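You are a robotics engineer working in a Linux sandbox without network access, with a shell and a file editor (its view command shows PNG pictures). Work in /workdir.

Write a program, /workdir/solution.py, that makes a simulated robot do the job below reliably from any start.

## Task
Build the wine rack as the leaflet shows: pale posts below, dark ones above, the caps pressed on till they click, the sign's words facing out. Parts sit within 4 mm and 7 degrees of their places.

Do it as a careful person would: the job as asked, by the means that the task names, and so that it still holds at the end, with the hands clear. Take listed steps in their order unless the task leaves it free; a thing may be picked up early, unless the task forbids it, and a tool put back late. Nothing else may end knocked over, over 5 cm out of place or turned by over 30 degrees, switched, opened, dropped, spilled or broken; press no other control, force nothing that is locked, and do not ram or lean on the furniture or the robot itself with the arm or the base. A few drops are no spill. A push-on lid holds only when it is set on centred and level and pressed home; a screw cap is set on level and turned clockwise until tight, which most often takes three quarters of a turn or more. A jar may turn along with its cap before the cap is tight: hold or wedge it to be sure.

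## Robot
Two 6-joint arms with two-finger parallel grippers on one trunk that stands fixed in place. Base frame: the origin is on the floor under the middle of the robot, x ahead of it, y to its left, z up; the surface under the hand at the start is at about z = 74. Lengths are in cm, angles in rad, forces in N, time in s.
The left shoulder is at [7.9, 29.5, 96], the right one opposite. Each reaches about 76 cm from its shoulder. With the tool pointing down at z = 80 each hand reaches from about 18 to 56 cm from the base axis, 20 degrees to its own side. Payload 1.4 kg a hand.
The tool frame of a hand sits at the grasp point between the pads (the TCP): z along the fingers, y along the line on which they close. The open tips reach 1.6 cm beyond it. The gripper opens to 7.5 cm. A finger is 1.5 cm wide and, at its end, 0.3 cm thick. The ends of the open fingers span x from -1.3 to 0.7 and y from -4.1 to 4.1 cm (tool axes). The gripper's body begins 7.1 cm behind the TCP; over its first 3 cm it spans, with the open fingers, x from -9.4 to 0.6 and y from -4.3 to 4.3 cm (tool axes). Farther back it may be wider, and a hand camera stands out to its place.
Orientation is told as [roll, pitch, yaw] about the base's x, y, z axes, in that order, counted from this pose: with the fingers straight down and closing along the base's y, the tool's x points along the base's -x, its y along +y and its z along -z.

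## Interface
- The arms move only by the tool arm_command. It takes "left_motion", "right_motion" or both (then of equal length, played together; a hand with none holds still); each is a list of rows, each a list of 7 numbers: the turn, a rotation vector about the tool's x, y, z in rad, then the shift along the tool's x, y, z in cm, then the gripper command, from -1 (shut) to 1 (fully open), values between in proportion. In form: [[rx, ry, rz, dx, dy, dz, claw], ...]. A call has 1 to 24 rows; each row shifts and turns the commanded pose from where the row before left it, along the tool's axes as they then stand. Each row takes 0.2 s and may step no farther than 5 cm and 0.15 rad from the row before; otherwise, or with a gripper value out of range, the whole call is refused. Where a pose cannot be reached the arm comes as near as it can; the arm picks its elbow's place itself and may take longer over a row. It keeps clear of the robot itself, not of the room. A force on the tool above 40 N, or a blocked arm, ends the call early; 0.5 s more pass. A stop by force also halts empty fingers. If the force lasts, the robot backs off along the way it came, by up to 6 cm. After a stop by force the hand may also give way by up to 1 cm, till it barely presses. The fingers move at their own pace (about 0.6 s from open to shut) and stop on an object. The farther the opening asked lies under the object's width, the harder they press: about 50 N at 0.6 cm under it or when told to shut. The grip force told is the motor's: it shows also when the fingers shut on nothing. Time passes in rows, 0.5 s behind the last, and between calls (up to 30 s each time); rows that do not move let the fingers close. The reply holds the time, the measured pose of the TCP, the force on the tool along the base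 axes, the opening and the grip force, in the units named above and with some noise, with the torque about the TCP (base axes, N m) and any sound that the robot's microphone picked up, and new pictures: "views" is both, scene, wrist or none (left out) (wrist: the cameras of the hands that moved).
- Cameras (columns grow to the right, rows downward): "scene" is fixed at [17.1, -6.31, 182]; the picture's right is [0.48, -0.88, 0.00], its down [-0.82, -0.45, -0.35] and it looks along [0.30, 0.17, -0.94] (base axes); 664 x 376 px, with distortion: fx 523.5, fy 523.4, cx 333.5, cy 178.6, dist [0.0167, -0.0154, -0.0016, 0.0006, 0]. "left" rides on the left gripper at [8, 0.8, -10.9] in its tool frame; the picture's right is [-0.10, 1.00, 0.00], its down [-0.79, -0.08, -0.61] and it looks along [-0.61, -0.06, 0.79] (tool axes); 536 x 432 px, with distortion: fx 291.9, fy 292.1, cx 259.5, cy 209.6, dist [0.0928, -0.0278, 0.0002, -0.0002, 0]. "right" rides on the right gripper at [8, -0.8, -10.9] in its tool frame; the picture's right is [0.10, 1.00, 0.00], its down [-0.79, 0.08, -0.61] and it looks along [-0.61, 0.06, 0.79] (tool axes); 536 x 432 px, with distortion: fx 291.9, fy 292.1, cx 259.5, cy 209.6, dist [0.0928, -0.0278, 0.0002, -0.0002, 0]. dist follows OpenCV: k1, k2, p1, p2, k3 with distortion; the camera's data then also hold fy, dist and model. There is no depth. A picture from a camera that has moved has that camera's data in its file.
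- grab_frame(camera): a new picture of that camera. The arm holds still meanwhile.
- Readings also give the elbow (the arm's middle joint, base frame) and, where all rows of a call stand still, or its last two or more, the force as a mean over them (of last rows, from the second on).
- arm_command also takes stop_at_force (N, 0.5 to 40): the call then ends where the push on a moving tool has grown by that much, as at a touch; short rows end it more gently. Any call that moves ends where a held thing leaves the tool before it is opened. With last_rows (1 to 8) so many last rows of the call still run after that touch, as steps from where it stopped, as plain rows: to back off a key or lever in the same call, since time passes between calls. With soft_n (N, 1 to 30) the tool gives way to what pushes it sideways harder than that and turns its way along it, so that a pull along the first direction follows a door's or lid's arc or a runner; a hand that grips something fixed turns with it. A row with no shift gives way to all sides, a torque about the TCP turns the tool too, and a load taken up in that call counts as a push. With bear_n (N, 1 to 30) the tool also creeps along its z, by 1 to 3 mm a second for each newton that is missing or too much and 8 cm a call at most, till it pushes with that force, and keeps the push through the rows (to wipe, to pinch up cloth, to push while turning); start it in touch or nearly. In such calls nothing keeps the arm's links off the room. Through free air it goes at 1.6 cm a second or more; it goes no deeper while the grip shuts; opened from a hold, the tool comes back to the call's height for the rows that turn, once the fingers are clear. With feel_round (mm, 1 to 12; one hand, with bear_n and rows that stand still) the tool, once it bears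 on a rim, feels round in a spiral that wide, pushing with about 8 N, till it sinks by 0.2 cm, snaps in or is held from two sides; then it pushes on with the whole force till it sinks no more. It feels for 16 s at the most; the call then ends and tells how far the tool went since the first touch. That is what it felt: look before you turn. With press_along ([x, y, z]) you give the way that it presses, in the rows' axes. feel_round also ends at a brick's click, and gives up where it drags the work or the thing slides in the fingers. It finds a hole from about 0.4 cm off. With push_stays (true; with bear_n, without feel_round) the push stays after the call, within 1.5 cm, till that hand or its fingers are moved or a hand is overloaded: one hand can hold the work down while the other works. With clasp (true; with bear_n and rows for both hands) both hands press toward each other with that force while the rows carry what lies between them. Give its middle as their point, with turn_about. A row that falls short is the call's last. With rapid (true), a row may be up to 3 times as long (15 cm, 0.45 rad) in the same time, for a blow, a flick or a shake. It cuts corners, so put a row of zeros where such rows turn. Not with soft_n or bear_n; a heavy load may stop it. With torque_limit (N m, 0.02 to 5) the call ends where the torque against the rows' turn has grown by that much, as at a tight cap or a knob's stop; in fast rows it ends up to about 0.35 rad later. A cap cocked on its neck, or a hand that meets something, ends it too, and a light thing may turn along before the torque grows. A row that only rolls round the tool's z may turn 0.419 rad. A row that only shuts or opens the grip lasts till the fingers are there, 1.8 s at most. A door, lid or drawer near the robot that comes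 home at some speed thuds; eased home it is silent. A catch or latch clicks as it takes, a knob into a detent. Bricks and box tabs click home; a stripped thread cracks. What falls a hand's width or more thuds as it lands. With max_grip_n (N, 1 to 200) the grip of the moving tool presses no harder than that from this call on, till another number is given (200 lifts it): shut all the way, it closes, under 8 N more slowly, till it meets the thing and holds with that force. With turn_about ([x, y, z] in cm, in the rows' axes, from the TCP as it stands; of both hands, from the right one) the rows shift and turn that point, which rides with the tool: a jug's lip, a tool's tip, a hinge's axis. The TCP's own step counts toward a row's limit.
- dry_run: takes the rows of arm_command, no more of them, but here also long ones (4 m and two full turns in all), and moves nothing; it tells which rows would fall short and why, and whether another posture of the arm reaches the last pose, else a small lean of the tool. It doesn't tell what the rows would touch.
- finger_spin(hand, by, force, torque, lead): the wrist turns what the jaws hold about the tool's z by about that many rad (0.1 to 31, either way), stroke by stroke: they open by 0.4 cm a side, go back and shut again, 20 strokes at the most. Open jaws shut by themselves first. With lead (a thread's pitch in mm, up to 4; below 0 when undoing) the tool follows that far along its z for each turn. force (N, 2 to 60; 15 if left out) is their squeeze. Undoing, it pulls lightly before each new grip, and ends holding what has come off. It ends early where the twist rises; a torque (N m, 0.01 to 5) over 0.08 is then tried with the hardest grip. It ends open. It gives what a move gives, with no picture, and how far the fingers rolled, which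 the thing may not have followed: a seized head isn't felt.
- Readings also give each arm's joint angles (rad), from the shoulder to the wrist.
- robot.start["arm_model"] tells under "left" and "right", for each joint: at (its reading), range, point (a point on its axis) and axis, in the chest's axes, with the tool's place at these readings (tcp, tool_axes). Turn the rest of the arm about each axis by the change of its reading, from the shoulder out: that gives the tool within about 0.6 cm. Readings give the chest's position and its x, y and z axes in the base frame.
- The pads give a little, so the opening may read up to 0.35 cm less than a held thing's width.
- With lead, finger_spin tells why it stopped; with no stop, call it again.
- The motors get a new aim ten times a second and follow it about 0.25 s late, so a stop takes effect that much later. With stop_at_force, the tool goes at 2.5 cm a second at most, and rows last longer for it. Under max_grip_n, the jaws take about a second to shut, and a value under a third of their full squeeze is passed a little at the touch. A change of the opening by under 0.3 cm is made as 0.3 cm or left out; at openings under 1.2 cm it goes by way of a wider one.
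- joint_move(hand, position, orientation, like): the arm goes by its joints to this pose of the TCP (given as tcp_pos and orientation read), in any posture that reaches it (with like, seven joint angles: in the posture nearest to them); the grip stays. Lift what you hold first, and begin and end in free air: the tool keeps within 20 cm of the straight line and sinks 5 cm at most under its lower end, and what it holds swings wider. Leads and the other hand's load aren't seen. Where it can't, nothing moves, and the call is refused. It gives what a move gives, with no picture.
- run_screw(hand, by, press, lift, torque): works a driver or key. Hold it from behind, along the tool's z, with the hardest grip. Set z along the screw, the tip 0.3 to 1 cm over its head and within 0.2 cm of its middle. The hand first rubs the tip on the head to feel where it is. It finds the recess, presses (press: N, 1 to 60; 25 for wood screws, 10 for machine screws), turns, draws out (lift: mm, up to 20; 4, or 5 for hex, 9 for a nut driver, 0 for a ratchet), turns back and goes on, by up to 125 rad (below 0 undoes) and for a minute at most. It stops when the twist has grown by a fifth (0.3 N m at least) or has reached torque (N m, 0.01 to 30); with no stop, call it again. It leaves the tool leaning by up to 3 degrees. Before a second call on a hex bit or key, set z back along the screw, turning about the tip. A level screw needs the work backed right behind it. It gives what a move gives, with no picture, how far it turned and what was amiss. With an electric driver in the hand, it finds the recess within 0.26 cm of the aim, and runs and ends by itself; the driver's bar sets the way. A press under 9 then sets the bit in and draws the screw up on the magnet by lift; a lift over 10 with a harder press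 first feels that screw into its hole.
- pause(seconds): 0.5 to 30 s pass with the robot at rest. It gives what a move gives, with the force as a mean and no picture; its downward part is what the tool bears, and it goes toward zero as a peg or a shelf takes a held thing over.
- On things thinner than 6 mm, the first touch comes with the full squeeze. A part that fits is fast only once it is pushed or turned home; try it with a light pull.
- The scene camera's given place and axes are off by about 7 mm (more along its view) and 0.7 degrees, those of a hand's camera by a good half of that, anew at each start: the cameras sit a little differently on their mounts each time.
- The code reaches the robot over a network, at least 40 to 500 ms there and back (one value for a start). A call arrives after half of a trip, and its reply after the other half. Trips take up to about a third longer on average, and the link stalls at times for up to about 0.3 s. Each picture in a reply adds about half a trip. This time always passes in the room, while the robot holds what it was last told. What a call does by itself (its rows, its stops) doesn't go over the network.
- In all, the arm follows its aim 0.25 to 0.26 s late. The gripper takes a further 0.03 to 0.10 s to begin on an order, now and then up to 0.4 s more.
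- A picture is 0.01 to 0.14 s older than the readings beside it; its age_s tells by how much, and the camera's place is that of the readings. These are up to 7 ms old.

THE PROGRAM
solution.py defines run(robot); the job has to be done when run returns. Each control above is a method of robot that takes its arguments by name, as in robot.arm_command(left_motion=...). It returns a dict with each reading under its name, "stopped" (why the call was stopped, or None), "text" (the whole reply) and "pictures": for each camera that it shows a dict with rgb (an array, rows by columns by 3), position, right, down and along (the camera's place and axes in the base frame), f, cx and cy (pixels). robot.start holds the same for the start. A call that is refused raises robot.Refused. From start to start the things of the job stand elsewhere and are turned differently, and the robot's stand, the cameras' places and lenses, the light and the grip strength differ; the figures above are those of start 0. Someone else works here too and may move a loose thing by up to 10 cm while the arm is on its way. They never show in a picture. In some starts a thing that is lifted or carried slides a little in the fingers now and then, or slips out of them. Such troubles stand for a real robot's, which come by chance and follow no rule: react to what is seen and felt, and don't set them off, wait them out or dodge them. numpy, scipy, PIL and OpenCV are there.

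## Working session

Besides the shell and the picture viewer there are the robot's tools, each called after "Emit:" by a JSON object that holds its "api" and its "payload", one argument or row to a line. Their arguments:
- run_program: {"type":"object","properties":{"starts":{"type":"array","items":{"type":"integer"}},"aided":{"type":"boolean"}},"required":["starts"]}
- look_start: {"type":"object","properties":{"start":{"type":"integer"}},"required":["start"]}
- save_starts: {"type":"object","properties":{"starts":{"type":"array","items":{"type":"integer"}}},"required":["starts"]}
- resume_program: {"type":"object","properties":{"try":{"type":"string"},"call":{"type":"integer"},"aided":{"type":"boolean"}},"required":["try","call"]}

Start 0 reads:
time: 0.0
left_tcp_pos: [33.32, 21.33, 98.91]
left_orientation: [0.009, -0.002, -0.002]
left_wrist_force: [0.2, -0.5, -0.2]
left_moment: [-0.03, 0.0, 0.02]
left_finger_gap: 7.49
left_gripper_force: 0.0
left_joint angles: [0.272, 0.218, 0.0, 1.546, 1.379, 1.58, 0.271]
left_elbow: [13.4, 27.88, 121.8]
right_tcp_pos: [31.61, -10.94, 96.05]
right_orientation: [-0.003, -0.007, 0.007]
right_wrist_force: [-0.5, 0.3, 0.4]
right_moment: [0.01, -0.02, -0.02]
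right_finger_gap: 7.49
right_gripper_force: 0.1
right_joint angles: [0.571, 0.318, 0.0, 1.531, 1.288, 1.576, 0.562]
right_elbow: [14.6, -24.48, 121.08]
chest position: [0.0, 0.01, 96.0]
chest axes: [[1.0, 0.0, 0.0], [0.0, 1.0, 0.0], [0.0, 0.0, 1.0]]
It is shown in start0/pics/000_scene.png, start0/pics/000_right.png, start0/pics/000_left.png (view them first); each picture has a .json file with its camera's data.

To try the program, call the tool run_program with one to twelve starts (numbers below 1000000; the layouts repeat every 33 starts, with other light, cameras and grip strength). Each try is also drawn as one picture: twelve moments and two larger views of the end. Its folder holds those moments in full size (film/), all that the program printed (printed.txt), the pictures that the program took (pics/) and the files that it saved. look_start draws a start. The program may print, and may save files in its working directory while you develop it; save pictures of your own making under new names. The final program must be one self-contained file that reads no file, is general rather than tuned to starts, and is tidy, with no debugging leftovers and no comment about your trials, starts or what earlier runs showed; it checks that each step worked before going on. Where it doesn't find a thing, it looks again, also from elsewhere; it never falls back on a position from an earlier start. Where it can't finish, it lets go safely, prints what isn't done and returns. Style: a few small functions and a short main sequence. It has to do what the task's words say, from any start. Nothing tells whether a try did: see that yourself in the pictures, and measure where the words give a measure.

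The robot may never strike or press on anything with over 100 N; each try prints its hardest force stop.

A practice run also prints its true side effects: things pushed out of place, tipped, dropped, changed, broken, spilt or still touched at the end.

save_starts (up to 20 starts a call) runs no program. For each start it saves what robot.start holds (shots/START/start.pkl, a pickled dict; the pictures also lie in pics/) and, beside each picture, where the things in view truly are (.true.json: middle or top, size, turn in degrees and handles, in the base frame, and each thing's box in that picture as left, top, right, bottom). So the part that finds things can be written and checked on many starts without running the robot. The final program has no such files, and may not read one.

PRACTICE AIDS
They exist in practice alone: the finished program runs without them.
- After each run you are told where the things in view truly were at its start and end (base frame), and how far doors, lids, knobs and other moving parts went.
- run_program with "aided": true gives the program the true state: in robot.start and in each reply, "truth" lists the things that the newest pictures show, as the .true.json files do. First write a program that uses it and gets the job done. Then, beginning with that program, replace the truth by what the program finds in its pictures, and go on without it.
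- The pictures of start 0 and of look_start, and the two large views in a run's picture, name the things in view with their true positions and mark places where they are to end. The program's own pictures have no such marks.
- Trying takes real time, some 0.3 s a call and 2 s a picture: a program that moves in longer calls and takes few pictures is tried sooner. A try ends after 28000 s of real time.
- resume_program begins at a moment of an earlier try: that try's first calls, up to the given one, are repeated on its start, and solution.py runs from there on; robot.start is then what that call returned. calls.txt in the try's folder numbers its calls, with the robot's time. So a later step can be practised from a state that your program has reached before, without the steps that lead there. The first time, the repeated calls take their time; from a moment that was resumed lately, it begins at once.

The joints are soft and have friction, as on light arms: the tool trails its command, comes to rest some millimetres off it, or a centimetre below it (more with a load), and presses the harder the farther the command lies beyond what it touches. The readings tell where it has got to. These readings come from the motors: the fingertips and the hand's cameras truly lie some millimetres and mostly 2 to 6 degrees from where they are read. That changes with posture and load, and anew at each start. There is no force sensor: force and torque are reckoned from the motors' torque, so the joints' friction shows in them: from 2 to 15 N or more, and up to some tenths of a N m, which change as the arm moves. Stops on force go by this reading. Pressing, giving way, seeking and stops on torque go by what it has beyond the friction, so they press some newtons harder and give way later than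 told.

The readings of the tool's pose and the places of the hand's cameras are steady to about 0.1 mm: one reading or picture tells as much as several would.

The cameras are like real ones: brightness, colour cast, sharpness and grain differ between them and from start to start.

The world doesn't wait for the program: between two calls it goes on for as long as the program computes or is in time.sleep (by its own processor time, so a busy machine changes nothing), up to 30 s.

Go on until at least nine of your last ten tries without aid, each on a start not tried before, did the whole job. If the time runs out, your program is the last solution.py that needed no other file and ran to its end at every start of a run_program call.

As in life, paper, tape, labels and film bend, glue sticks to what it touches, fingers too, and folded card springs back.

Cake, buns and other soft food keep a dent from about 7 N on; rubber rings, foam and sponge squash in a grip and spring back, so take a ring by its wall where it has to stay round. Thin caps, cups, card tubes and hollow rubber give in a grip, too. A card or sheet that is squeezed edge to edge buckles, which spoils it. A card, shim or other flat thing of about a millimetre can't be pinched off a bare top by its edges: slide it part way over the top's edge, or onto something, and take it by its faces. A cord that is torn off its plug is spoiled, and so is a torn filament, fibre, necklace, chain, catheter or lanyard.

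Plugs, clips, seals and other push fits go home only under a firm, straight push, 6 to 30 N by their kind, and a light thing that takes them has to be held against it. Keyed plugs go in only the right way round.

```bash
cd /workdir; ls -laR . | head -50; nproc; free -g; python3 -c "import numpy, scipy, cv2, PIL; print(numpy.__version__, scipy.__version__, cv2.__version__, PIL.__version__)"
```

```text
.:
total 16
drwxr-xr-x  4 agent agent 4096 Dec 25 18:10 .
drwxr-xr-x 22 root  root  4096 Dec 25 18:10 ..
drwxr-xr-x  2 agent agent 4096 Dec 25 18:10 pics
drwxr-xr-x  3 agent agent 4096 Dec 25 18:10 start0

./pics:
total 8
drwxr-xr-x 2 agent agent 4096 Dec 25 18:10 .
drwxr-xr-x 4 agent agent 4096 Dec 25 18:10 ..

./start0:
total 12
drwxr-xr-x 3 agent agent 4096 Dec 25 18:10 .
drwxr-xr-x 4 agent agent 4096 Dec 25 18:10 ..
drwxr-xr-x 2 agent agent 4096 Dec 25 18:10 pics

./start0/pics:
total 944
drwxr-xr-x 2 agent agent   4096 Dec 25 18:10 .
drwxr-xr-x 3 agent agent   4096 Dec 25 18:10 ..
-rw-r--r-- 1 agent agent    273 Jan  1  1970 000_left.json
-rw-r--r-- 1 agent agent 339825 Jan  1  1970 000_left.png
-rw-r--r-- 1 agent agent    276 Jan  1  1970 000_right.json
-rw-r--r-- 1 agent agent 279892 Jan  1  1970 000_right.png
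-rw-r--r-- 1 agent agent    272 Jan  1  1970 000_scene.json
-rw-r--r-- 1 agent agent 320938 Jan  1  1970 000_scene.png
2
               total        used        free      shared  buff/cache   available
Mem:               3           0           3           0           0           3
Swap:              0           0           0
2.3.5 1.16.1 4.12.0 12.3.0
```

View /workdir/start0/pics/000_scene.png

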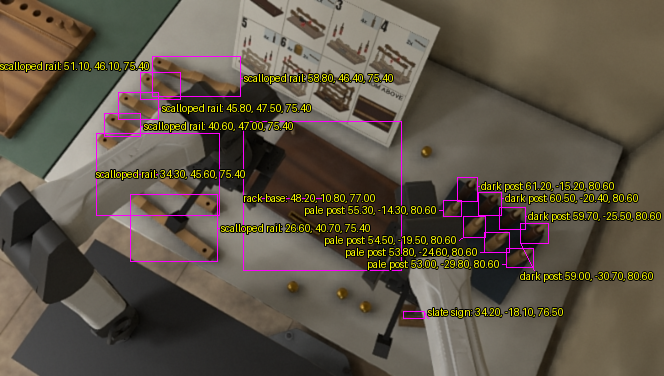

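View /workdir/start0/pics/000_right.png

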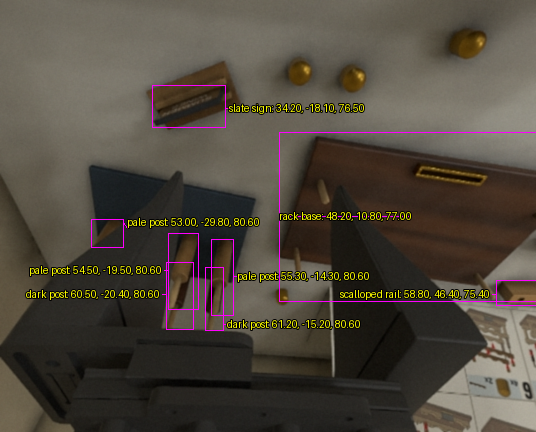

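View /workdir/start0/pics/000_left.png

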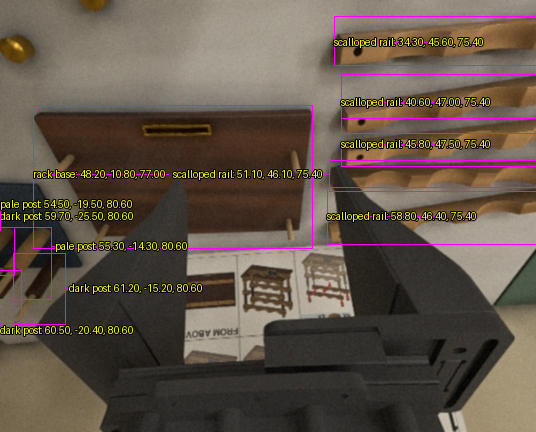

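Emit:
{"api": "save_starts", "payload": {
  "starts": [0,1,2,3,4,5,6,7,8,9,10,11,12,13,14,15,16,17,18,19]
}}

```text
shots/0: start.pkl, pics/000_scene.true.json, pics/000_right.true.json, pics/000_left.true.json
shots/1: start.pkl, pics/000_scene.true.json, pics/000_right.true.json, pics/000_left.true.json
shots/2: start.pkl, pics/000_scene.true.json, pics/000_right.true.json, pics/000_left.true.json
shots/3: start.pkl, pics/000_scene.true.json, pics/000_right.true.json, pics/000_left.true.json
shots/4: start.pkl, pics/000_scene.true.json, pics/000_right.true.json, pics/000_left.true.json
shots/5: start.pkl, pics/000_scene.true.json, pics/000_right.true.json, pics/000_left.true.json
shots/6: start.pkl, pics/000_scene.true.json, pics/000_right.true.json, pics/000_left.true.json
shots/7: start.pkl, pics/000_scene.true.json, pics/000_right.true.json, pics/000_left.true.json
shots/8: start.pkl, pics/000_scene.true.json, pics/000_right.true.json, pics/000_left.true.json
shots/9: start.pkl, pics/000_scene.true.json, pics/000_right.true.json, pics/000_left.true.json
shots/10: start.pkl, pics/000_scene.true.json, pics/000_right.true.json, pics/000_left.true.json
shots/11: start.pkl, pics/000_scene.true.json, pics/000_right.true.json, pics/000_left.true.json
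shots/12: start.pkl, pics/000_scene.true.json, pics/000_right.true.json, pics/000_left.true.json
shots/13: start.pkl, pics/000_scene.true.json, pics/000_right.true.json, pics/000_left.true.json
shots/14: start.pkl, pics/000_scene.true.json, pics/000_right.true.json, pics/000_left.true.json
shots/15: start.pkl, pics/000_scene.true.json, pics/000_right.true.json, pics/000_left.true.json
shots/16: start.pkl, pics/000_scene.true.json, pics/000_right.true.json, pics/000_left.true.json
shots/17: start.pkl, pics/000_scene.true.json, pics/000_right.true.json, pics/000_left.true.json
shots/18: start.pkl, pics/000_scene.true.json, pics/000_right.true.json, pics/000_left.true.json
shots/19: start.pkl, pics/000_scene.true.json, pics/000_right.true.json, pics/000_left.true.json
```

```bash
cd /workdir; cat start0/pics/*.json; echo; ls -R shots | head -40
```

```text
{"position": [25.4, 22.08, 109.77], "right": [0.0975, 0.9952, 0.0084], "down": [0.7859, -0.0821, 0.6129], "along": [0.6107, -0.0533, -0.79], "f": 291.9, "cx": 259.5, "cy": 209.6, "fy": 292.1, "dist": [0.0928, -0.0278, 0.0002, -0.0002, 0], "model": "radial", "age_s": 0.043}{"position": [23.58, -11.71, 106.94], "right": [-0.1059, 0.9944, -0.0039], "down": [0.7818, 0.0857, 0.6176], "along": [0.6145, 0.0623, -0.7864], "f": 291.9, "cx": 259.5, "cy": 209.6, "fy": 292.1, "dist": [0.0928, -0.0278, 0.0002, -0.0002, 0], "model": "radial", "age_s": 0.04}{"position": [17.1, -6.31, 182.0], "right": [0.483, -0.8756, 0.0], "down": [-0.8211, -0.4529, -0.3473], "along": [0.3041, 0.1677, -0.9378], "f": 523.5, "cx": 333.5, "cy": 178.6, "fy": 523.4, "dist": [0.0167, -0.0154, -0.0016, 0.0006, 0], "model": "radial", "age_s": 0.088}
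shots:
0
1
10
11
12
13
14
15
16
17
18
19
2
3
4
5
6
7
8
9

shots/0:
pics
start.pkl

shots/0/pics:
000_left.json
000_left.png
000_left.true.json
000_right.json
000_right.png
000_right.true.json
000_scene.json
000_scene.png
000_scene.true.json

shots/1:
pics
start.pkl
```

```bash
cd /workdir; cat shots/0/pics/000_scene.true.json; echo; python3 -c "
import pickle
d=pickle.load(open('shots/0/start.pkl','rb'))
for k,v in d.items():
    if k=='pictures':
        for c,p in v.items(): print(c,{a:(b if a!='rgb' else b.shape) for a,b in p.items()})
    else: print(k,':',v)
"
```

```text
{"time_s": 0.0, "things": [{"name": "rack base", "centre": [48.2, 10.8, 77.0], "size": [32.0, 19.7, 6.0], "yaw": -95.0, "tilt": 0, "foot_top_z": [74.0, 80.0], "box": [243, 121, 401, 270]}, {"name": "scalloped rail", "centre": [26.6, 40.7, 75.4], "size": [31.2, 2.2, 2.8], "yaw": -97.0, "tilt": 0, "foot_top_z": [74.0, 76.8], "box": [130, 194, 217, 261]}, {"name": "scalloped rail", "centre": [34.3, 45.6, 75.4], "size": [31.2, 2.2, 2.8], "yaw": -93.0, "tilt": 0, "foot_top_z": [74.0, 76.8], "box": [96, 133, 219, 215]}, {"name": "scalloped rail", "centre": [40.6, 47.0, 75.4], "size": [31.2, 2.2, 2.8], "yaw": -88.0, "tilt": 0, "foot_top_z": [74.0, 76.8], "box": [104, 113, 140, 136]}, {"name": "scalloped rail", "centre": [45.8, 47.5, 75.4], "size": [31.2, 2.2, 2.8], "yaw": -90.0, "tilt": 0, "foot_top_z": [74.0, 76.8], "box": [118, 92, 158, 119]}, {"name": "scalloped rail", "centre": [51.1, 46.1, 75.4], "size": [31.2, 2.2, 2.8], "yaw": -95.0, "tilt": 0, "foot_top_z": [74.0, 76.8], "box": [140, 72, 180, 99]}, {"name": "scalloped rail", "centre": [58.8, 46.4, 75.4], "size": [31.2, 2.2, 2.8], "yaw": -84.0, "tilt": 0, "foot_top_z": [74.0, 76.8], "box": [152, 56, 240, 96]}, {"name": "dark post", "centre": [61.2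, -15.2, 80.6], "size": [2.2, 2.2, 11.6], "yaw": -98.0, "tilt": 0, "foot_top_z": [74.8, 86.4], "box": [457, 177, 477, 201]}, {"name": "dark post", "centre": [60.5, -20.4, 80.6], "size": [2.2, 2.2, 11.6], "yaw": -98.0, "tilt": 0, "foot_top_z": [74.8, 86.4], "box": [478, 192, 501, 215]}, {"name": "dark post", "centre": [59.7, -25.5, 80.6], "size": [2.2, 2.2, 11.6], "yaw": -98.0, "tilt": 0, "foot_top_z": [74.8, 86.4], "box": [499, 207, 525, 229]}, {"name": "dark post", "centre": [59.0, -30.7, 80.6], "size": [2.2, 2.2, 11.6], "yaw": -98.0, "tilt": 0, "foot_top_z": [74.8, 86.4], "box": [520, 223, 548, 243]}, {"name": "pale post", "centre": [55.3, -14.3, 80.6], "size": [2.2, 2.2, 11.6], "yaw": -98.0, "tilt": 0, "foot_top_z": [74.8, 86.4], "box": [443, 200, 461, 216]}, {"name": "pale post", "centre": [54.5, -19.5, 80.6], "size": [2.2, 2.2, 11.6], "yaw": -98.0, "tilt": 0, "foot_top_z": [74.8, 86.4], "box": [463, 216, 485, 237]}, {"name": "pale post", "centre": [53.8, -24.6, 80.6], "size": [2.2, 2.2, 11.6], "yaw": -98.0, "tilt": 0, "foot_top_z": [74.8, 86.4], "box": [484, 232, 509, 252]}, {"name": "pale post", "centre": [53.0, -29.8, 80.6], "size": [2.2, 2.2, 11.6], "yaw": -98.0, "tilt": 0, "foot_top_z": [74.8, 86.4], "box": [506, 248, 533, 267]}, {"name": "slate sign", "centre": [34.2, -18.1, 76.5], "size": [7.0, 0.6, 4.2], "yaw": -65.0, "tilt": 0, "foot_top_z": [74.4, 78.6], "box": [403, 311, 424, 318]}]}
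stopped : None
text : time: 0.0
left_tcp_pos: [33.32, 21.33, 98.91]
left_orientation: [0.009, -0.002, -0.002]
left_wrist_force: [0.2, -0.5, -0.2]
left_moment: [-0.03, 0.0, 0.02]
left_finger_gap: 7.49
left_gripper_force: 0.0
left_joint angles: [0.272, 0.218, 0.0, 1.546, 1.379, 1.58, 0.271]
left_elbow: [13.4, 27.88, 121.8]
right_tcp_pos: [31.61, -10.94, 96.05]
right_orientation: [-0.003, -0.007, 0.007]
right_wrist_force: [-0.5, 0.3, 0.4]
right_moment: [0.01, -0.02, -0.02]
right_finger_gap: 7.49
right_gripper_force: 0.1
right_joint angles: [0.571, 0.318, 0.0, 1.531, 1.288, 1.576, 0.562]
right_elbow: [14.6, -24.48, 121.08]
chest position: [0.0, 0.01, 96.0]
chest axes: [[1.0, 0.0, 0.0], [0.0, 1.0, 0.0], [0.0, 0.0, 1.0]]
time : 0.0
left_tcp_pos : [33.32, 21.33, 98.91]
left_orientation : [0.009, -0.002, -0.002]
left_wrist_force : [0.2, -0.5, -0.2]
left_moment : [-0.03, 0.0, 0.02]
left_finger_gap : 7.49
left_gripper_force : 0.0
left_joint angles : [0.272, 0.218, 0.0, 1.546, 1.379, 1.58, 0.271]
left_elbow : [13.4, 27.88, 121.8]
right_tcp_pos : [31.61, -10.94, 96.05]
right_orientation : [-0.003, -0.007, 0.007]
right_wrist_force : [-0.5, 0.3, 0.4]
right_moment : [0.01, -0.02, -0.02]
right_finger_gap : 7.49
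right_gripper_force : 0.1
right_joint angles : [0.571, 0.318, 0.0, 1.531, 1.288, 1.576, 0.562]
right_elbow : [14.6, -24.48, 121.08]
chest position : [0.0, 0.01, 96.0]
chest axes : [[1.0, 0.0, 0.0], [0.0, 1.0, 0.0], [0.0, 0.0, 1.0]]
scene {'position': array([ 17.1 ,  -6.31, 182.  ]), 'right': array([ 0.483 , -0.8756,  0.    ]), 'down': array([-0.8211, -0.4529, -0.3473]), 'along': array([ 0.3041,  0.1677, -0.9378]), 'f': 523.5, 'cx': 333.5, 'cy': 178.6, 'fy': 523.4, 'dist': array([ 0.0167, -0.0154, -0.0016,  0.0006,  0.    ]), 'model': 'radial', 'age_s': 0.088, 'rgb': (376, 664, 3)}
right {'position': array([ 23.58, -11.71, 106.94]), 'right': array([-0.1059,  0.9944, -0.0039]), 'down': array([0.7818, 0.0857, 0.6176]), 'along': array([ 0.6145,  0.0623, -0.7864]), 'f': 291.9, 'cx': 259.5, 'cy': 209.6, 'fy': 292.1, 'dist': array([ 0.0928, -0.0278,  0.0002, -0.0002,  0.    ]), 'model': 'radial', 'age_s': 0.04, 'rgb': (432, 536, 3)}
left {'position': array([ 25.4 ,  22.08, 109.77]), 'right': array([0.0975, 0.9952, 0.0084]), 'down': array([ 0.7859, -0.0821,  0.6129]), 'along': array([ 0.6107, -0.0533, -0.79  ]), 'f': 291.9, 'cx': 259.5, 'cy': 209.6, 'fy': 292.1, 'dist': array([ 0.0928, -0.0278,  0.0002, -0.0002,  0.    ]), 'model': 'radial', 'age_s': 0.043, 'rgb': (432, 536, 3)}
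arm_model : {'left': {'at': [0.27175, 0.21834, 0.0, 1.54584, 1.37811, 1.5797, 0.2707], 'range': [[-2.58309, 3.01942], [-1.53589, 2.05949], [0.0, 0.0], [0.03491, 3.05433], [-1.53589, 1.53589], [0.03491, 3.10669], [-2.05949, 2.05949]], 'point': [[6.0, 30.0, -4.09], [7.93, 29.46, 0.0], [7.93, 29.46, 0.0], [13.44, 27.93, 25.77], [37.71, 21.16, 26.95], [41.51, 20.11, 19.55], [37.71, 21.2, 16.02]], 'axis': [[0.0, 0.0, -1.0], [0.2684, 0.9633, 0.0], [0.0, 0.0, 0.0], [0.2684, 0.9633, 0.0], [0.2684, 0.9633, 0.0], [0.9633, -0.2684, -0.0008], [-0.0016, -0.0087, 1.0]], 'slides': [False, False, False, False, False, False, False], 'tcp': [33.33, 21.32, 2.91], 'tool_axes': [[-1.0, 0.0011, -0.0016], [0.0011, 1.0, 0.0087], [0.0016, 0.0087, -1.0]]}, 'right': {'at': [0.57002, 0.31817, 0.0, 1.53135, 1.28753, 1.5769, 0.56287], 'range': [[-2.58309, 3.01942], [-1.53589, 2.05949], [0.0, 0.0], [0.03491, 3.05433], [-1.53589, 1.53589], [0.03491, 3.10669], [-2.05949, 2.05949]], 'point': [[6.0, -30.0, -4.09], [7.68, -28.92, 0.0], [7.68, -28.92, 0.0], [14.64, -24.46, 25.07], [35.86, -10.86, 24.1], [39.21, -8.71, 16.72], [35.91, -10.85, 13.17]], 'axis': [[0.0, 0.0, 1.0], [-0.5397, 0.8418, 0.0], [0.0, 0.0, 0.0], [-0.5397, 0.8418, 0.0], [-0.5397, 0.8418, 0.0], [-0.8418, -0.5397, -0.0045], [0.0071, -0.0027, -1.0]], 'slides': [False, False, False, False, False, False, False], 'tcp': [31.6, -10.92, 0.04], 'tool_axes': [[-1.0, -0.0073, -0.0071], [-0.0072, 1.0, -0.0028], [0.0071, -0.0027, -1.0]]}}
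```

Emit:
{"api": "save_starts", "payload": {
  "starts": [20,21,22,23,24,25,26,27,28,29,30,31,32]
}}

```text
shots/20: start.pkl, pics/000_scene.true.json, pics/000_right.true.json, pics/000_left.true.json
shots/21: start.pkl, pics/000_scene.true.json, pics/000_right.true.json, pics/000_left.true.json
shots/22: start.pkl, pics/000_scene.true.json, pics/000_right.true.json, pics/000_left.true.json
shots/23: start.pkl, pics/000_scene.true.json, pics/000_right.true.json, pics/000_left.true.json
shots/24: start.pkl, pics/000_scene.true.json, pics/000_right.true.json, pics/000_left.true.json
shots/25: start.pkl, pics/000_scene.true.json, pics/000_right.true.json, pics/000_left.true.json
shots/26: start.pkl, pics/000_scene.true.json, pics/000_right.true.json, pics/000_left.true.json
shots/27: start.pkl, pics/000_scene.true.json, pics/000_right.true.json, pics/000_left.true.json
shots/28: start.pkl, pics/000_scene.true.json, pics/000_right.true.json, pics/000_left.true.json
shots/29: start.pkl, pics/000_scene.true.json, pics/000_right.true.json, pics/000_left.true.json
shots/30: start.pkl, pics/000_scene.true.json, pics/000_right.true.json, pics/000_left.true.json
shots/31: start.pkl, pics/000_scene.true.json, pics/000_right.true.json, pics/000_left.true.json
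shots/32: start.pkl, pics/000_scene.true.json, pics/000_right.true.json, pics/000_left.true.json
```

```bash
cd /workdir; mkdir -p tools view; cat > tools/mont.py <<'E'
import sys, cv2, numpy as np
def mont(files, out, cols=3, scale=1.0, labels=None):
    ims=[cv2.imread(f) if isinstance(f,str) else f for f in files]
    ims=[cv2.resize(i,None,fx=scale,fy=scale,interpolation=cv2.INTER_CUBIC if scale>1 else cv2.INTER_AREA) for i in ims]
    h=max(i.shape[0] for i in ims); w=max(i.shape[1] for i in ims)
    rows=(len(ims)+cols-1)//cols
    M=np.zeros((rows*h,cols*w,3),np.uint8)
    for k,i in enumerate(ims):
        r,c=divmod(k,cols); M[r*h:r*h+i.shape[0],c*w:c*w+i.shape[1]]=i
        lab=labels[k] if labels else (files[k][-32:] if isinstance(files[k],str) else str(k))
        cv2.putText(M,lab,(c*w+3,r*h+14),cv2.FONT_HERSHEY_SIMPLEX,0.45,(0,255,255),1)
    cv2.imwrite(out,M)
if __name__=='__main__':
    mont(sys.argv[4:],sys.argv[1],int(sys.argv[2]),float(sys.argv[3]))
E
python3 tools/mont.py view/a.png 3 1 shots/{1,2,3,4,5,6,7,8,9,10,11,12}/pics/000_scene.png
python3 - <<'E'
import json
for s in range(33):
    T={}
    for c in ['scene','left','right']:
        for t in json.load(open(f'/workdir/shots/{s}/pics/000_{c}.true.json'))['things']:
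            T[(t['name'],tuple(t['centre']))]=t
    print('---',s)
    out={}
    for (n,c),t in T.items(): out.setdefault(n,[]).append((c[0],c[1],int(t['yaw'])))
    for n,v in out.items():
        t=[t for (m,c),t in T.items() if m==n][0]
        if 'post' in n: v=[v[0],v[-1]]
        if 'rail' in n: v=sorted(v); v=[v[0],v[-1],len(v)]
        print('  ',n,t['size'],t['foot_top_z'],v)
E
```

```text
--- 0
   rack base [32.0, 19.7, 6.0] [74.0, 80.0] [(48.2, 10.8, -95)]
   scalloped rail [31.2, 2.2, 2.8] [74.0, 76.8] [(26.6, 40.7, -97), (58.8, 46.4, -84), 6]
   dark post [2.2, 2.2, 11.6] [74.8, 86.4] [(61.2, -15.2, -98), (59.0, -30.7, -98)]
   pale post [2.2, 2.2, 11.6] [74.8, 86.4] [(55.3, -14.3, -98), (53.0, -29.8, -98)]
   slate sign [7.0, 0.6, 4.2] [74.4, 78.6] [(34.2, -18.1, -65)]
--- 1
   rack base [32.0, 19.7, 6.0] [74.0, 80.0] [(46.9, 11.7, -78)]
   scalloped rail [31.2, 2.2, 2.8] [74.0, 76.8] [(28.1, 52.0, -82), (64.5, 51.9, -129), 6]
   dark post [2.2, 2.2, 11.6] [74.8, 86.4] [(64.5, -16.8, -108), (59.5, -31.6, -108)]
   pale post [2.2, 2.2, 11.6] [74.8, 86.4] [(58.8, -14.9, -108), (53.8, -29.7, -108)]
   slate sign [7.0, 0.6, 4.2] [74.4, 78.6] [(37.4, -23.8, -68)]
--- 2
   rack base [32.0, 19.7, 6.0] [74.0, 80.0] [(41.7, 11.8, 85)]
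   scalloped rail [31.2, 2.2, 2.8] [74.0, 76.8] [(23.9, 32.3, 83), (51.1, 48.1, -91), 6]
   dark post [2.2, 2.2, 11.6] [74.8, 86.4] [(50.0, -11.7, -90), (50.0, -27.3, -90)]
   pale post [2.2, 2.2, 11.6] [74.8, 86.4] [(44.0, -11.7, -90), (44.0, -27.3, -90)]
   slate sign [7.0, 0.6, 4.2] [74.4, 78.6] [(28.7, -12.0, -73)]
--- 3
   rack base [32.0, 19.7, 6.0] [74.0, 80.0] [(48.6, 2.6, 172)]
   scalloped rail [31.2, 2.2, 2.8] [74.0, 76.8] [(33.0, 32.5, -97), (63.8, 46.4, -102), 6]
   dark post [2.2, 2.2, 11.6] [74.8, 86.4] [(58.4, -19.3, -92), (57.9, -34.9, -92)]
   pale post [2.2, 2.2, 11.6] [74.8, 86.4] [(52.4, -19.1, -92), (51.9, -34.7, -92)]
   slate sign [7.0, 0.6, 4.2] [74.4, 78.6] [(36.7, -21.9, -79)]
--- 4
   rack base [32.0, 19.7, 6.0] [74.0, 80.0] [(35.3, 12.7, -90)]
   scalloped rail [31.2, 2.2, 2.8] [74.0, 76.8] [(23.0, 47.6, -94), (54.8, 46.2, -93), 6]
   dark post [2.2, 2.2, 11.6] [74.8, 86.4] [(48.1, -14.8, -79), (51.1, -30.1, -79)]
   pale post [2.2, 2.2, 11.6] [74.8, 86.4] [(42.2, -15.9, -79), (45.2, -31.2, -79)]
   slate sign [7.0, 0.6, 4.2] [74.4, 78.6] [(23.2, -13.3, -72)]
--- 5
   rack base [32.0, 19.7, 6.0] [74.0, 80.0] [(34.7, 5.2, -97)]
   scalloped rail [31.2, 2.2, 2.8] [74.0, 76.8] [(24.1, 40.6, -94), (54.1, 21.7, -80), 6]
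   dark post [2.2, 2.2, 11.6] [74.8, 86.4] [(50.0, -16.7, -90), (50.0, -32.3, -90)]
   pale post [2.2, 2.2, 11.6] [74.8, 86.4] [(44.0, -16.7, -90), (44.0, -32.3, -90)]
   slate sign [7.0, 0.6, 4.2] [74.4, 78.6] [(28.4, -28.9, -90)]
--- 6
   rack base [32.0, 19.7, 6.0] [74.0, 80.0] [(45.5, 6.5, -69)]
   scalloped rail [31.2, 2.2, 2.8] [74.0, 76.8] [(25.7, 44.9, -94), (57.2, 43.3, -91), 6]
   dark post [2.2, 2.2, 11.6] [74.8, 86.4] [(53.6, -18.0, -91), (53.2, -33.6, -91)]
   pale post [2.2, 2.2, 11.6] [74.8, 86.4] [(47.6, -17.8, -91), (47.2, -33.4, -91)]
   slate sign [7.0, 0.6, 4.2] [74.4, 78.6] [(34.1, -20.8, -94)]
--- 7
   rack base [32.0, 19.7, 6.0] [74.0, 80.0] [(46.8, -2.2, -88)]
   scalloped rail [31.2, 2.2, 2.8] [74.0, 76.8] [(32.9, 30.4, -87), (62.9, 28.2, -87), 6]
   dark post [2.2, 2.2, 11.6] [74.8, 86.4] [(60.0, -26.7, -90), (60.0, -42.3, -90)]
   pale post [2.2, 2.2, 11.6] [74.8, 86.4] [(54.0, -26.7, -90), (54.0, -42.3, -90)]
   slate sign [7.0, 0.6, 4.2] [74.4, 78.6] [(37.2, -39.5, -101)]
--- 8
   rack base [32.0, 19.7, 6.0] [74.0, 80.0] [(40.7, 6.6, -69)]
   scalloped rail [31.2, 2.2, 2.8] [74.0, 76.8] [(26.4, 44.3, -96), (63.9, 49.8, -91), 6]
   dark post [2.2, 2.2, 11.6] [74.8, 86.4] [(56.4, -16.2, -90), (56.4, -31.8, -90)]
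   pale post [2.2, 2.2, 11.6] [74.8, 86.4] [(50.4, -16.2, -90), (50.4, -31.8, -90)]
   slate sign [7.0, 0.6, 4.2] [74.4, 78.6] [(30.8, -24.0, -95)]
--- 9
   rack base [32.0, 19.7, 6.0] [74.0, 80.0] [(41.4, 3.2, -171)]
   scalloped rail [31.2, 2.2, 2.8] [74.0, 76.8] [(26.4, 36.0, -84), (57.7, 41.2, -95), 6]
   dark post [2.2, 2.2, 11.6] [74.8, 86.4] [(55.0, -16.7, -90), (55.0, -32.3, -90)]
   pale post [2.2, 2.2, 11.6] [74.8, 86.4] [(49.0, -16.7, -90), (49.0, -32.3, -90)]
   slate sign [7.0, 0.6, 4.2] [74.4, 78.6] [(35.4, -27.1, -94)]
--- 10
   rack base [32.0, 19.7, 6.0] [74.0, 80.0] [(39.3, 9.0, -90)]
   scalloped rail [31.2, 2.2, 2.8] [74.0, 76.8] [(24.7, 30.5, -88), (53.6, 44.5, -89), 6]
   dark post [2.2, 2.2, 11.6] [74.8, 86.4] [(48.4, -17.9, -90), (48.4, -33.5, -90)]
   pale post [2.2, 2.2, 11.6] [74.8, 86.4] [(42.4, -17.9, -90), (42.4, -33.5, -90)]
   slate sign [7.0, 0.6, 4.2] [74.4, 78.6] [(27.1, -28.1, -73)]
--- 11
   rack base [32.0, 19.7, 6.0] [74.0, 80.0] [(47.2, 10.4, 85)]
   scalloped rail [31.2, 2.2, 2.8] [74.0, 76.8] [(26.6, 34.2, -105), (58.0, 49.4, -88), 6]
   dark post [2.2, 2.2, 11.6] [74.8, 86.4] [(58.9, -11.4, -86), (59.9, -27.0, -86)]
   pale post [2.2, 2.2, 11.6] [74.8, 86.4] [(53.0, -11.8, -86), (54.0, -27.4, -86)]
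   slate sign [7.0, 0.6, 4.2] [74.4, 78.6] [(32.4, -16.5, -90)]
--- 12
   rack base [32.0, 19.7, 6.0] [74.0, 80.0] [(36.6, -5.7, -179)]
   scalloped rail [31.2, 2.2, 2.8] [74.0, 76.8] [(24.1, 37.5, -92), (62.5, 41.3, 96), 6]
   dark post [2.2, 2.2, 11.6] [74.8, 86.4] [(50.3, -22.2, -89), (50.6, -37.8, -89)]
   pale post [2.2, 2.2, 11.6] [74.8, 86.4] [(44.3, -22.3, -89), (44.6, -37.9, -89)]
   slate sign [7.0, 0.6, 4.2] [74.4, 78.6] [(26.7, -29.5, -112)]
--- 13
   rack base [32.0, 19.7, 6.0] [74.0, 80.0] [(37.0, 12.3, 159)]
   scalloped rail [31.2, 2.2, 2.8] [74.0, 76.8] [(23.1, 45.9, -92), (58.6, 49.7, 88), 6]
   dark post [2.2, 2.2, 11.6] [74.8, 86.4] [(50.0, -11.7, -90), (50.0, -27.3, -90)]
   pale post [2.2, 2.2, 11.6] [74.8, 86.4] [(44.0, -11.7, -90), (44.0, -27.3, -90)]
   slate sign [7.0, 0.6, 4.2] [74.4, 78.6] [(27.5, -19.2, -90)]
--- 14
   rack base [32.0, 19.7, 6.0] [74.0, 80.0] [(41.5, -3.3, -88)]
   scalloped rail [31.2, 2.2, 2.8] [74.0, 76.8] [(31.7, 34.2, -95), (62.7, 32.0, -87), 6]
   dark post [2.2, 2.2, 11.6] [74.8, 86.4] [(58.2, -28.7, -91), (57.9, -44.3, -91)]
   pale post [2.2, 2.2, 11.6] [74.8, 86.4] [(52.2, -28.6, -91), (51.9, -44.2, -91)]
   slate sign [7.0, 0.6, 4.2] [74.4, 78.6] [(33.3, -33.0, -80)]
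--- 15
   rack base [32.0, 19.7, 6.0] [74.0, 80.0] [(45.6, 4.4, 15)]
   scalloped rail [31.2, 2.2, 2.8] [74.0, 76.8] [(28.7, 39.6, -86), (55.8, 44.0, -90), 6]
   dark post [2.2, 2.2, 11.6] [74.8, 86.4] [(51.9, -21.1, -85), (53.2, -36.6, -85)]
   pale post [2.2, 2.2, 11.6] [74.8, 86.4] [(45.9, -21.6, -85), (47.3, -37.1, -85)]
   slate sign [7.0, 0.6, 4.2] [74.4, 78.6] [(32.0, -24.2, -86)]
--- 16
   rack base [32.0, 19.7, 6.0] [74.0, 80.0] [(44.3, 8.3, -86)]
   scalloped rail [31.2, 2.2, 2.8] [74.0, 76.8] [(27.6, 41.6, -79), (55.9, 43.3, -91), 6]
   dark post [2.2, 2.2, 11.6] [74.8, 86.4] [(57.5, -21.0, -90), (57.6, -36.6, -90)]
   pale post [2.2, 2.2, 11.6] [74.8, 86.4] [(51.5, -21.0, -90), (51.6, -36.6, -90)]
   slate sign [7.0, 0.6, 4.2] [74.4, 78.6] [(30.3, -22.3, -118)]
   brass cap [2.2, 2.2, 2.3] [74.0, 76.3] [(35.6, -12.5, 97)]
--- 17
   rack base [32.0, 19.7, 6.0] [74.0, 80.0] [(37.1, 4.8, 168)]
   scalloped rail [31.2, 2.2, 2.8] [74.0, 76.8] [(28.4, 46.7, -91), (56.5, 39.6, -89), 6]
   dark post [2.2, 2.2, 11.6] [74.8, 86.4] [(52.3, -17.2, -90), (52.4, -32.8, -90)]
   pale post [2.2, 2.2, 11.6] [74.8, 86.4] [(46.3, -17.2, -90), (46.4, -32.8, -90)]
   slate sign [7.0, 0.6, 4.2] [74.4, 78.6] [(24.3, -24.9, -81)]
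--- 18
   rack base [32.0, 19.7, 6.0] [74.0, 80.0] [(46.7, 5.1, -91)]
   scalloped rail [31.2, 2.2, 2.8] [74.0, 76.8] [(26.8, 44.4, -88), (61.5, 26.4, -91), 6]
   dark post [2.2, 2.2, 11.6] [74.8, 86.4] [(54.3, -16.3, -90), (54.1, -31.9, -90)]
   pale post [2.2, 2.2, 11.6] [74.8, 86.4] [(48.3, -16.3, -90), (48.1, -31.9, -90)]
   slate sign [7.0, 0.6, 4.2] [74.4, 78.6] [(30.6, -26.6, -111)]
--- 19
   rack base [32.0, 19.7, 6.0] [74.0, 80.0] [(37.9, 10.6, -83)]
   scalloped rail [31.2, 2.2, 2.8] [74.0, 76.8] [(22.1, 60.9, 99), (55.6, 34.1, 93), 6]
   dark post [2.2, 2.2, 11.6] [74.8, 86.4] [(49.3, -11.0, -89), (49.6, -26.6, -89)]
   pale post [2.2, 2.2, 11.6] [74.8, 86.4] [(43.3, -11.2, -89), (43.6, -26.8, -89)]
   slate sign [7.0, 0.6, 4.2] [74.4, 78.6] [(25.6, -23.5, -101)]
--- 20
   rack base [32.0, 19.7, 6.0] [74.0, 80.0] [(39.8, 12.1, 167)]
   scalloped rail [31.2, 2.2, 2.8] [74.0, 76.8] [(20.6, 45.4, -92), (57.2, 48.8, 90), 6]
   dark post [2.2, 2.2, 11.6] [74.8, 86.4] [(50.0, -11.7, -90), (50.0, -27.3, -90)]
   pale post [2.2, 2.2, 11.6] [74.8, 86.4] [(44.0, -11.7, -90), (44.0, -27.3, -90)]
   slate sign [7.0, 0.6, 4.2] [74.4, 78.6] [(23.9, -20.2, -114)]
--- 21
   rack base [32.0, 19.7, 6.0] [74.0, 80.0] [(47.5, -1.2, -91)]
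   scalloped rail [31.2, 2.2, 2.8] [74.0, 76.8] [(27.9, 34.9, -95), (60.9, 33.0, 93), 6]
   dark post [2.2, 2.2, 11.6] [74.8, 86.4] [(55.0, -21.7, -90), (55.0, -37.3, -90)]
   pale post [2.2, 2.2, 11.6] [74.8, 86.4] [(49.0, -21.7, -90), (49.0, -37.3, -90)]
   slate sign [7.0, 0.6, 4.2] [74.4, 78.6] [(34.9, -31.5, -92)]
--- 22
   rack base [32.0, 19.7, 6.0] [74.0, 80.0] [(45.3, 1.3, 176)]
   scalloped rail [31.2, 2.2, 2.8] [74.0, 76.8] [(25.0, 13.5, -92), (58.6, 31.3, 93), 6]
   dark post [2.2, 2.2, 11.6] [74.8, 86.4] [(55.0, -21.7, -90), (55.0, -37.3, -90)]
   pale post [2.2, 2.2, 11.6] [74.8, 86.4] [(49.0, -21.7, -90), (49.0, -37.3, -90)]
   slate sign [7.0, 0.6, 4.2] [74.4, 78.6] [(31.2, -23.3, -93)]
--- 23
   rack base [32.0, 19.7, 6.0] [74.0, 80.0] [(51.6, 2.5, 78)]
   scalloped rail [31.2, 2.2, 2.8] [74.0, 76.8] [(30.8, 43.3, 91), (61.3, 39.8, -89), 6]
   dark post [2.2, 2.2, 11.6] [74.8, 86.4] [(60.8, -22.3, -78), (64.0, -37.6, -78)]
   pale post [2.2, 2.2, 11.6] [74.8, 86.4] [(54.9, -23.6, -78), (58.1, -38.8, -78)]
   slate sign [7.0, 0.6, 4.2] [74.4, 78.6] [(34.2, -32.2, -81)]
--- 24
   rack base [32.0, 19.7, 6.0] [74.0, 80.0] [(36.3, 2.7, 179)]
   scalloped rail [31.2, 2.2, 2.8] [74.0, 76.8] [(22.8, 39.6, -85), (52.8, 32.6, -82), 6]
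   dark post [2.2, 2.2, 11.6] [74.8, 86.4] [(51.9, -13.3, -77), (55.3, -28.5, -77)]
   pale post [2.2, 2.2, 11.6] [74.8, 86.4] [(46.1, -14.6, -77), (49.5, -29.8, -77)]
   slate sign [7.0, 0.6, 4.2] [74.4, 78.6] [(29.7, -28.5, -74)]
--- 25
   rack base [32.0, 19.7, 6.0] [74.0, 80.0] [(39.3, 6.9, -90)]
   scalloped rail [31.2, 2.2, 2.8] [74.0, 76.8] [(21.1, 18.0, 101), (54.7, 27.5, -91), 6]
   dark post [2.2, 2.2, 11.6] [74.8, 86.4] [(47.8, -14.2, -90), (47.7, -29.8, -90)]
   pale post [2.2, 2.2, 11.6] [74.8, 86.4] [(41.8, -14.2, -90), (41.7, -29.8, -90)]
   slate sign [7.0, 0.6, 4.2] [74.4, 78.6] [(23.0, -27.1, -100)]
--- 26
   rack base [32.0, 19.7, 6.0] [74.0, 80.0] [(48.5, 3.8, -88)]
   scalloped rail [31.2, 2.2, 2.8] [74.0, 76.8] [(34.7, 28.2, 90), (64.4, 26.6, 92), 6]
   dark post [2.2, 2.2, 11.6] [74.8, 86.4] [(60.0, -21.7, -90), (60.0, -37.3, -90)]
   pale post [2.2, 2.2, 11.6] [74.8, 86.4] [(54.0, -21.7, -90), (54.0, -37.3, -90)]
   slate sign [7.0, 0.6, 4.2] [74.4, 78.6] [(35.7, -32.3, -98)]
--- 27
   rack base [32.0, 19.7, 6.0] [74.0, 80.0] [(43.8, 6.0, 161)]
   scalloped rail [31.2, 2.2, 2.8] [74.0, 76.8] [(28.5, 44.6, -93), (59.4, 38.6, -90), 6]
   dark post [2.2, 2.2, 11.6] [74.8, 86.4] [(52.5, -14.1, -89), (52.7, -29.7, -89)]
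   pale post [2.2, 2.2, 11.6] [74.8, 86.4] [(46.5, -14.2, -89), (46.7, -29.8, -89)]
   slate sign [7.0, 0.6, 4.2] [74.4, 78.6] [(32.4, -20.4, -100)]
--- 28
   rack base [32.0, 19.7, 6.0] [74.0, 80.0] [(40.5, 12.5, -86)]
   scalloped rail [31.2, 2.2, 2.8] [74.0, 76.8] [(26.9, 48.4, 103), (59.9, 35.5, -80), 6]
   dark post [2.2, 2.2, 11.6] [74.8, 86.4] [(58.2, -14.7, -90), (58.2, -30.3, -90)]
   pale post [2.2, 2.2, 11.6] [74.8, 86.4] [(52.2, -14.7, -90), (52.2, -30.3, -90)]
   slate sign [7.0, 0.6, 4.2] [74.4, 78.6] [(38.1, -19.0, -109)]
--- 29
   rack base [32.0, 19.7, 6.0] [74.0, 80.0] [(40.8, 9.3, -26)]
   scalloped rail [31.2, 2.2, 2.8] [74.0, 76.8] [(30.2, 44.7, -91), (58.9, 43.2, -80), 6]
   dark post [2.2, 2.2, 11.6] [74.8, 86.4] [(55.0, -16.7, -90), (55.0, -32.3, -90)]
   pale post [2.2, 2.2, 11.6] [74.8, 86.4] [(49.0, -16.7, -90), (49.0, -32.3, -90)]
   slate sign [7.0, 0.6, 4.2] [74.4, 78.6] [(29.6, -15.5, -113)]
--- 30
   rack base [32.0, 19.7, 6.0] [74.0, 80.0] [(42.8, -2.4, -176)]
   scalloped rail [31.2, 2.2, 2.8] [74.0, 76.8] [(28.0, 31.5, -99), (59.0, 30.7, -90), 6]
   dark post [2.2, 2.2, 11.6] [74.8, 86.4] [(55.0, -26.7, -90), (55.0, -42.3, -90)]
   pale post [2.2, 2.2, 11.6] [74.8, 86.4] [(49.0, -26.7, -90), (49.0, -42.3, -90)]
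   slate sign [7.0, 0.6, 4.2] [74.4, 78.6] [(30.5, -34.6, -92)]
--- 31
   rack base [32.0, 19.7, 6.0] [74.0, 80.0] [(38.1, 12.2, -174)]
   scalloped rail [31.2, 2.2, 2.8] [74.0, 76.8] [(23.0, 47.5, -99), (56.0, 45.3, 91), 6]
   dark post [2.2, 2.2, 11.6] [74.8, 86.4] [(47.3, -12.7, -89), (47.7, -28.3, -89)]
   pale post [2.2, 2.2, 11.6] [74.8, 86.4] [(41.3, -12.9, -89), (41.7, -28.5, -89)]
   slate sign [7.0, 0.6, 4.2] [74.4, 78.6] [(23.2, -15.2, -72)]
--- 32
   rack base [32.0, 19.7, 6.0] [74.0, 80.0] [(32.2, 12.2, -100)]
   scalloped rail [31.2, 2.2, 2.8] [74.0, 76.8] [(25.3, 47.9, -89), (57.3, 45.0, 94), 6]
   dark post [2.2, 2.2, 11.6] [74.8, 86.4] [(47.1, -11.2, -81), (49.5, -26.7, -81)]
   pale post [2.2, 2.2, 11.6] [74.8, 86.4] [(41.2, -12.2, -81), (43.6, -27.6, -81)]
   slate sign [7.0, 0.6, 4.2] [74.4, 78.6] [(24.0, -11.5, -86)]
```

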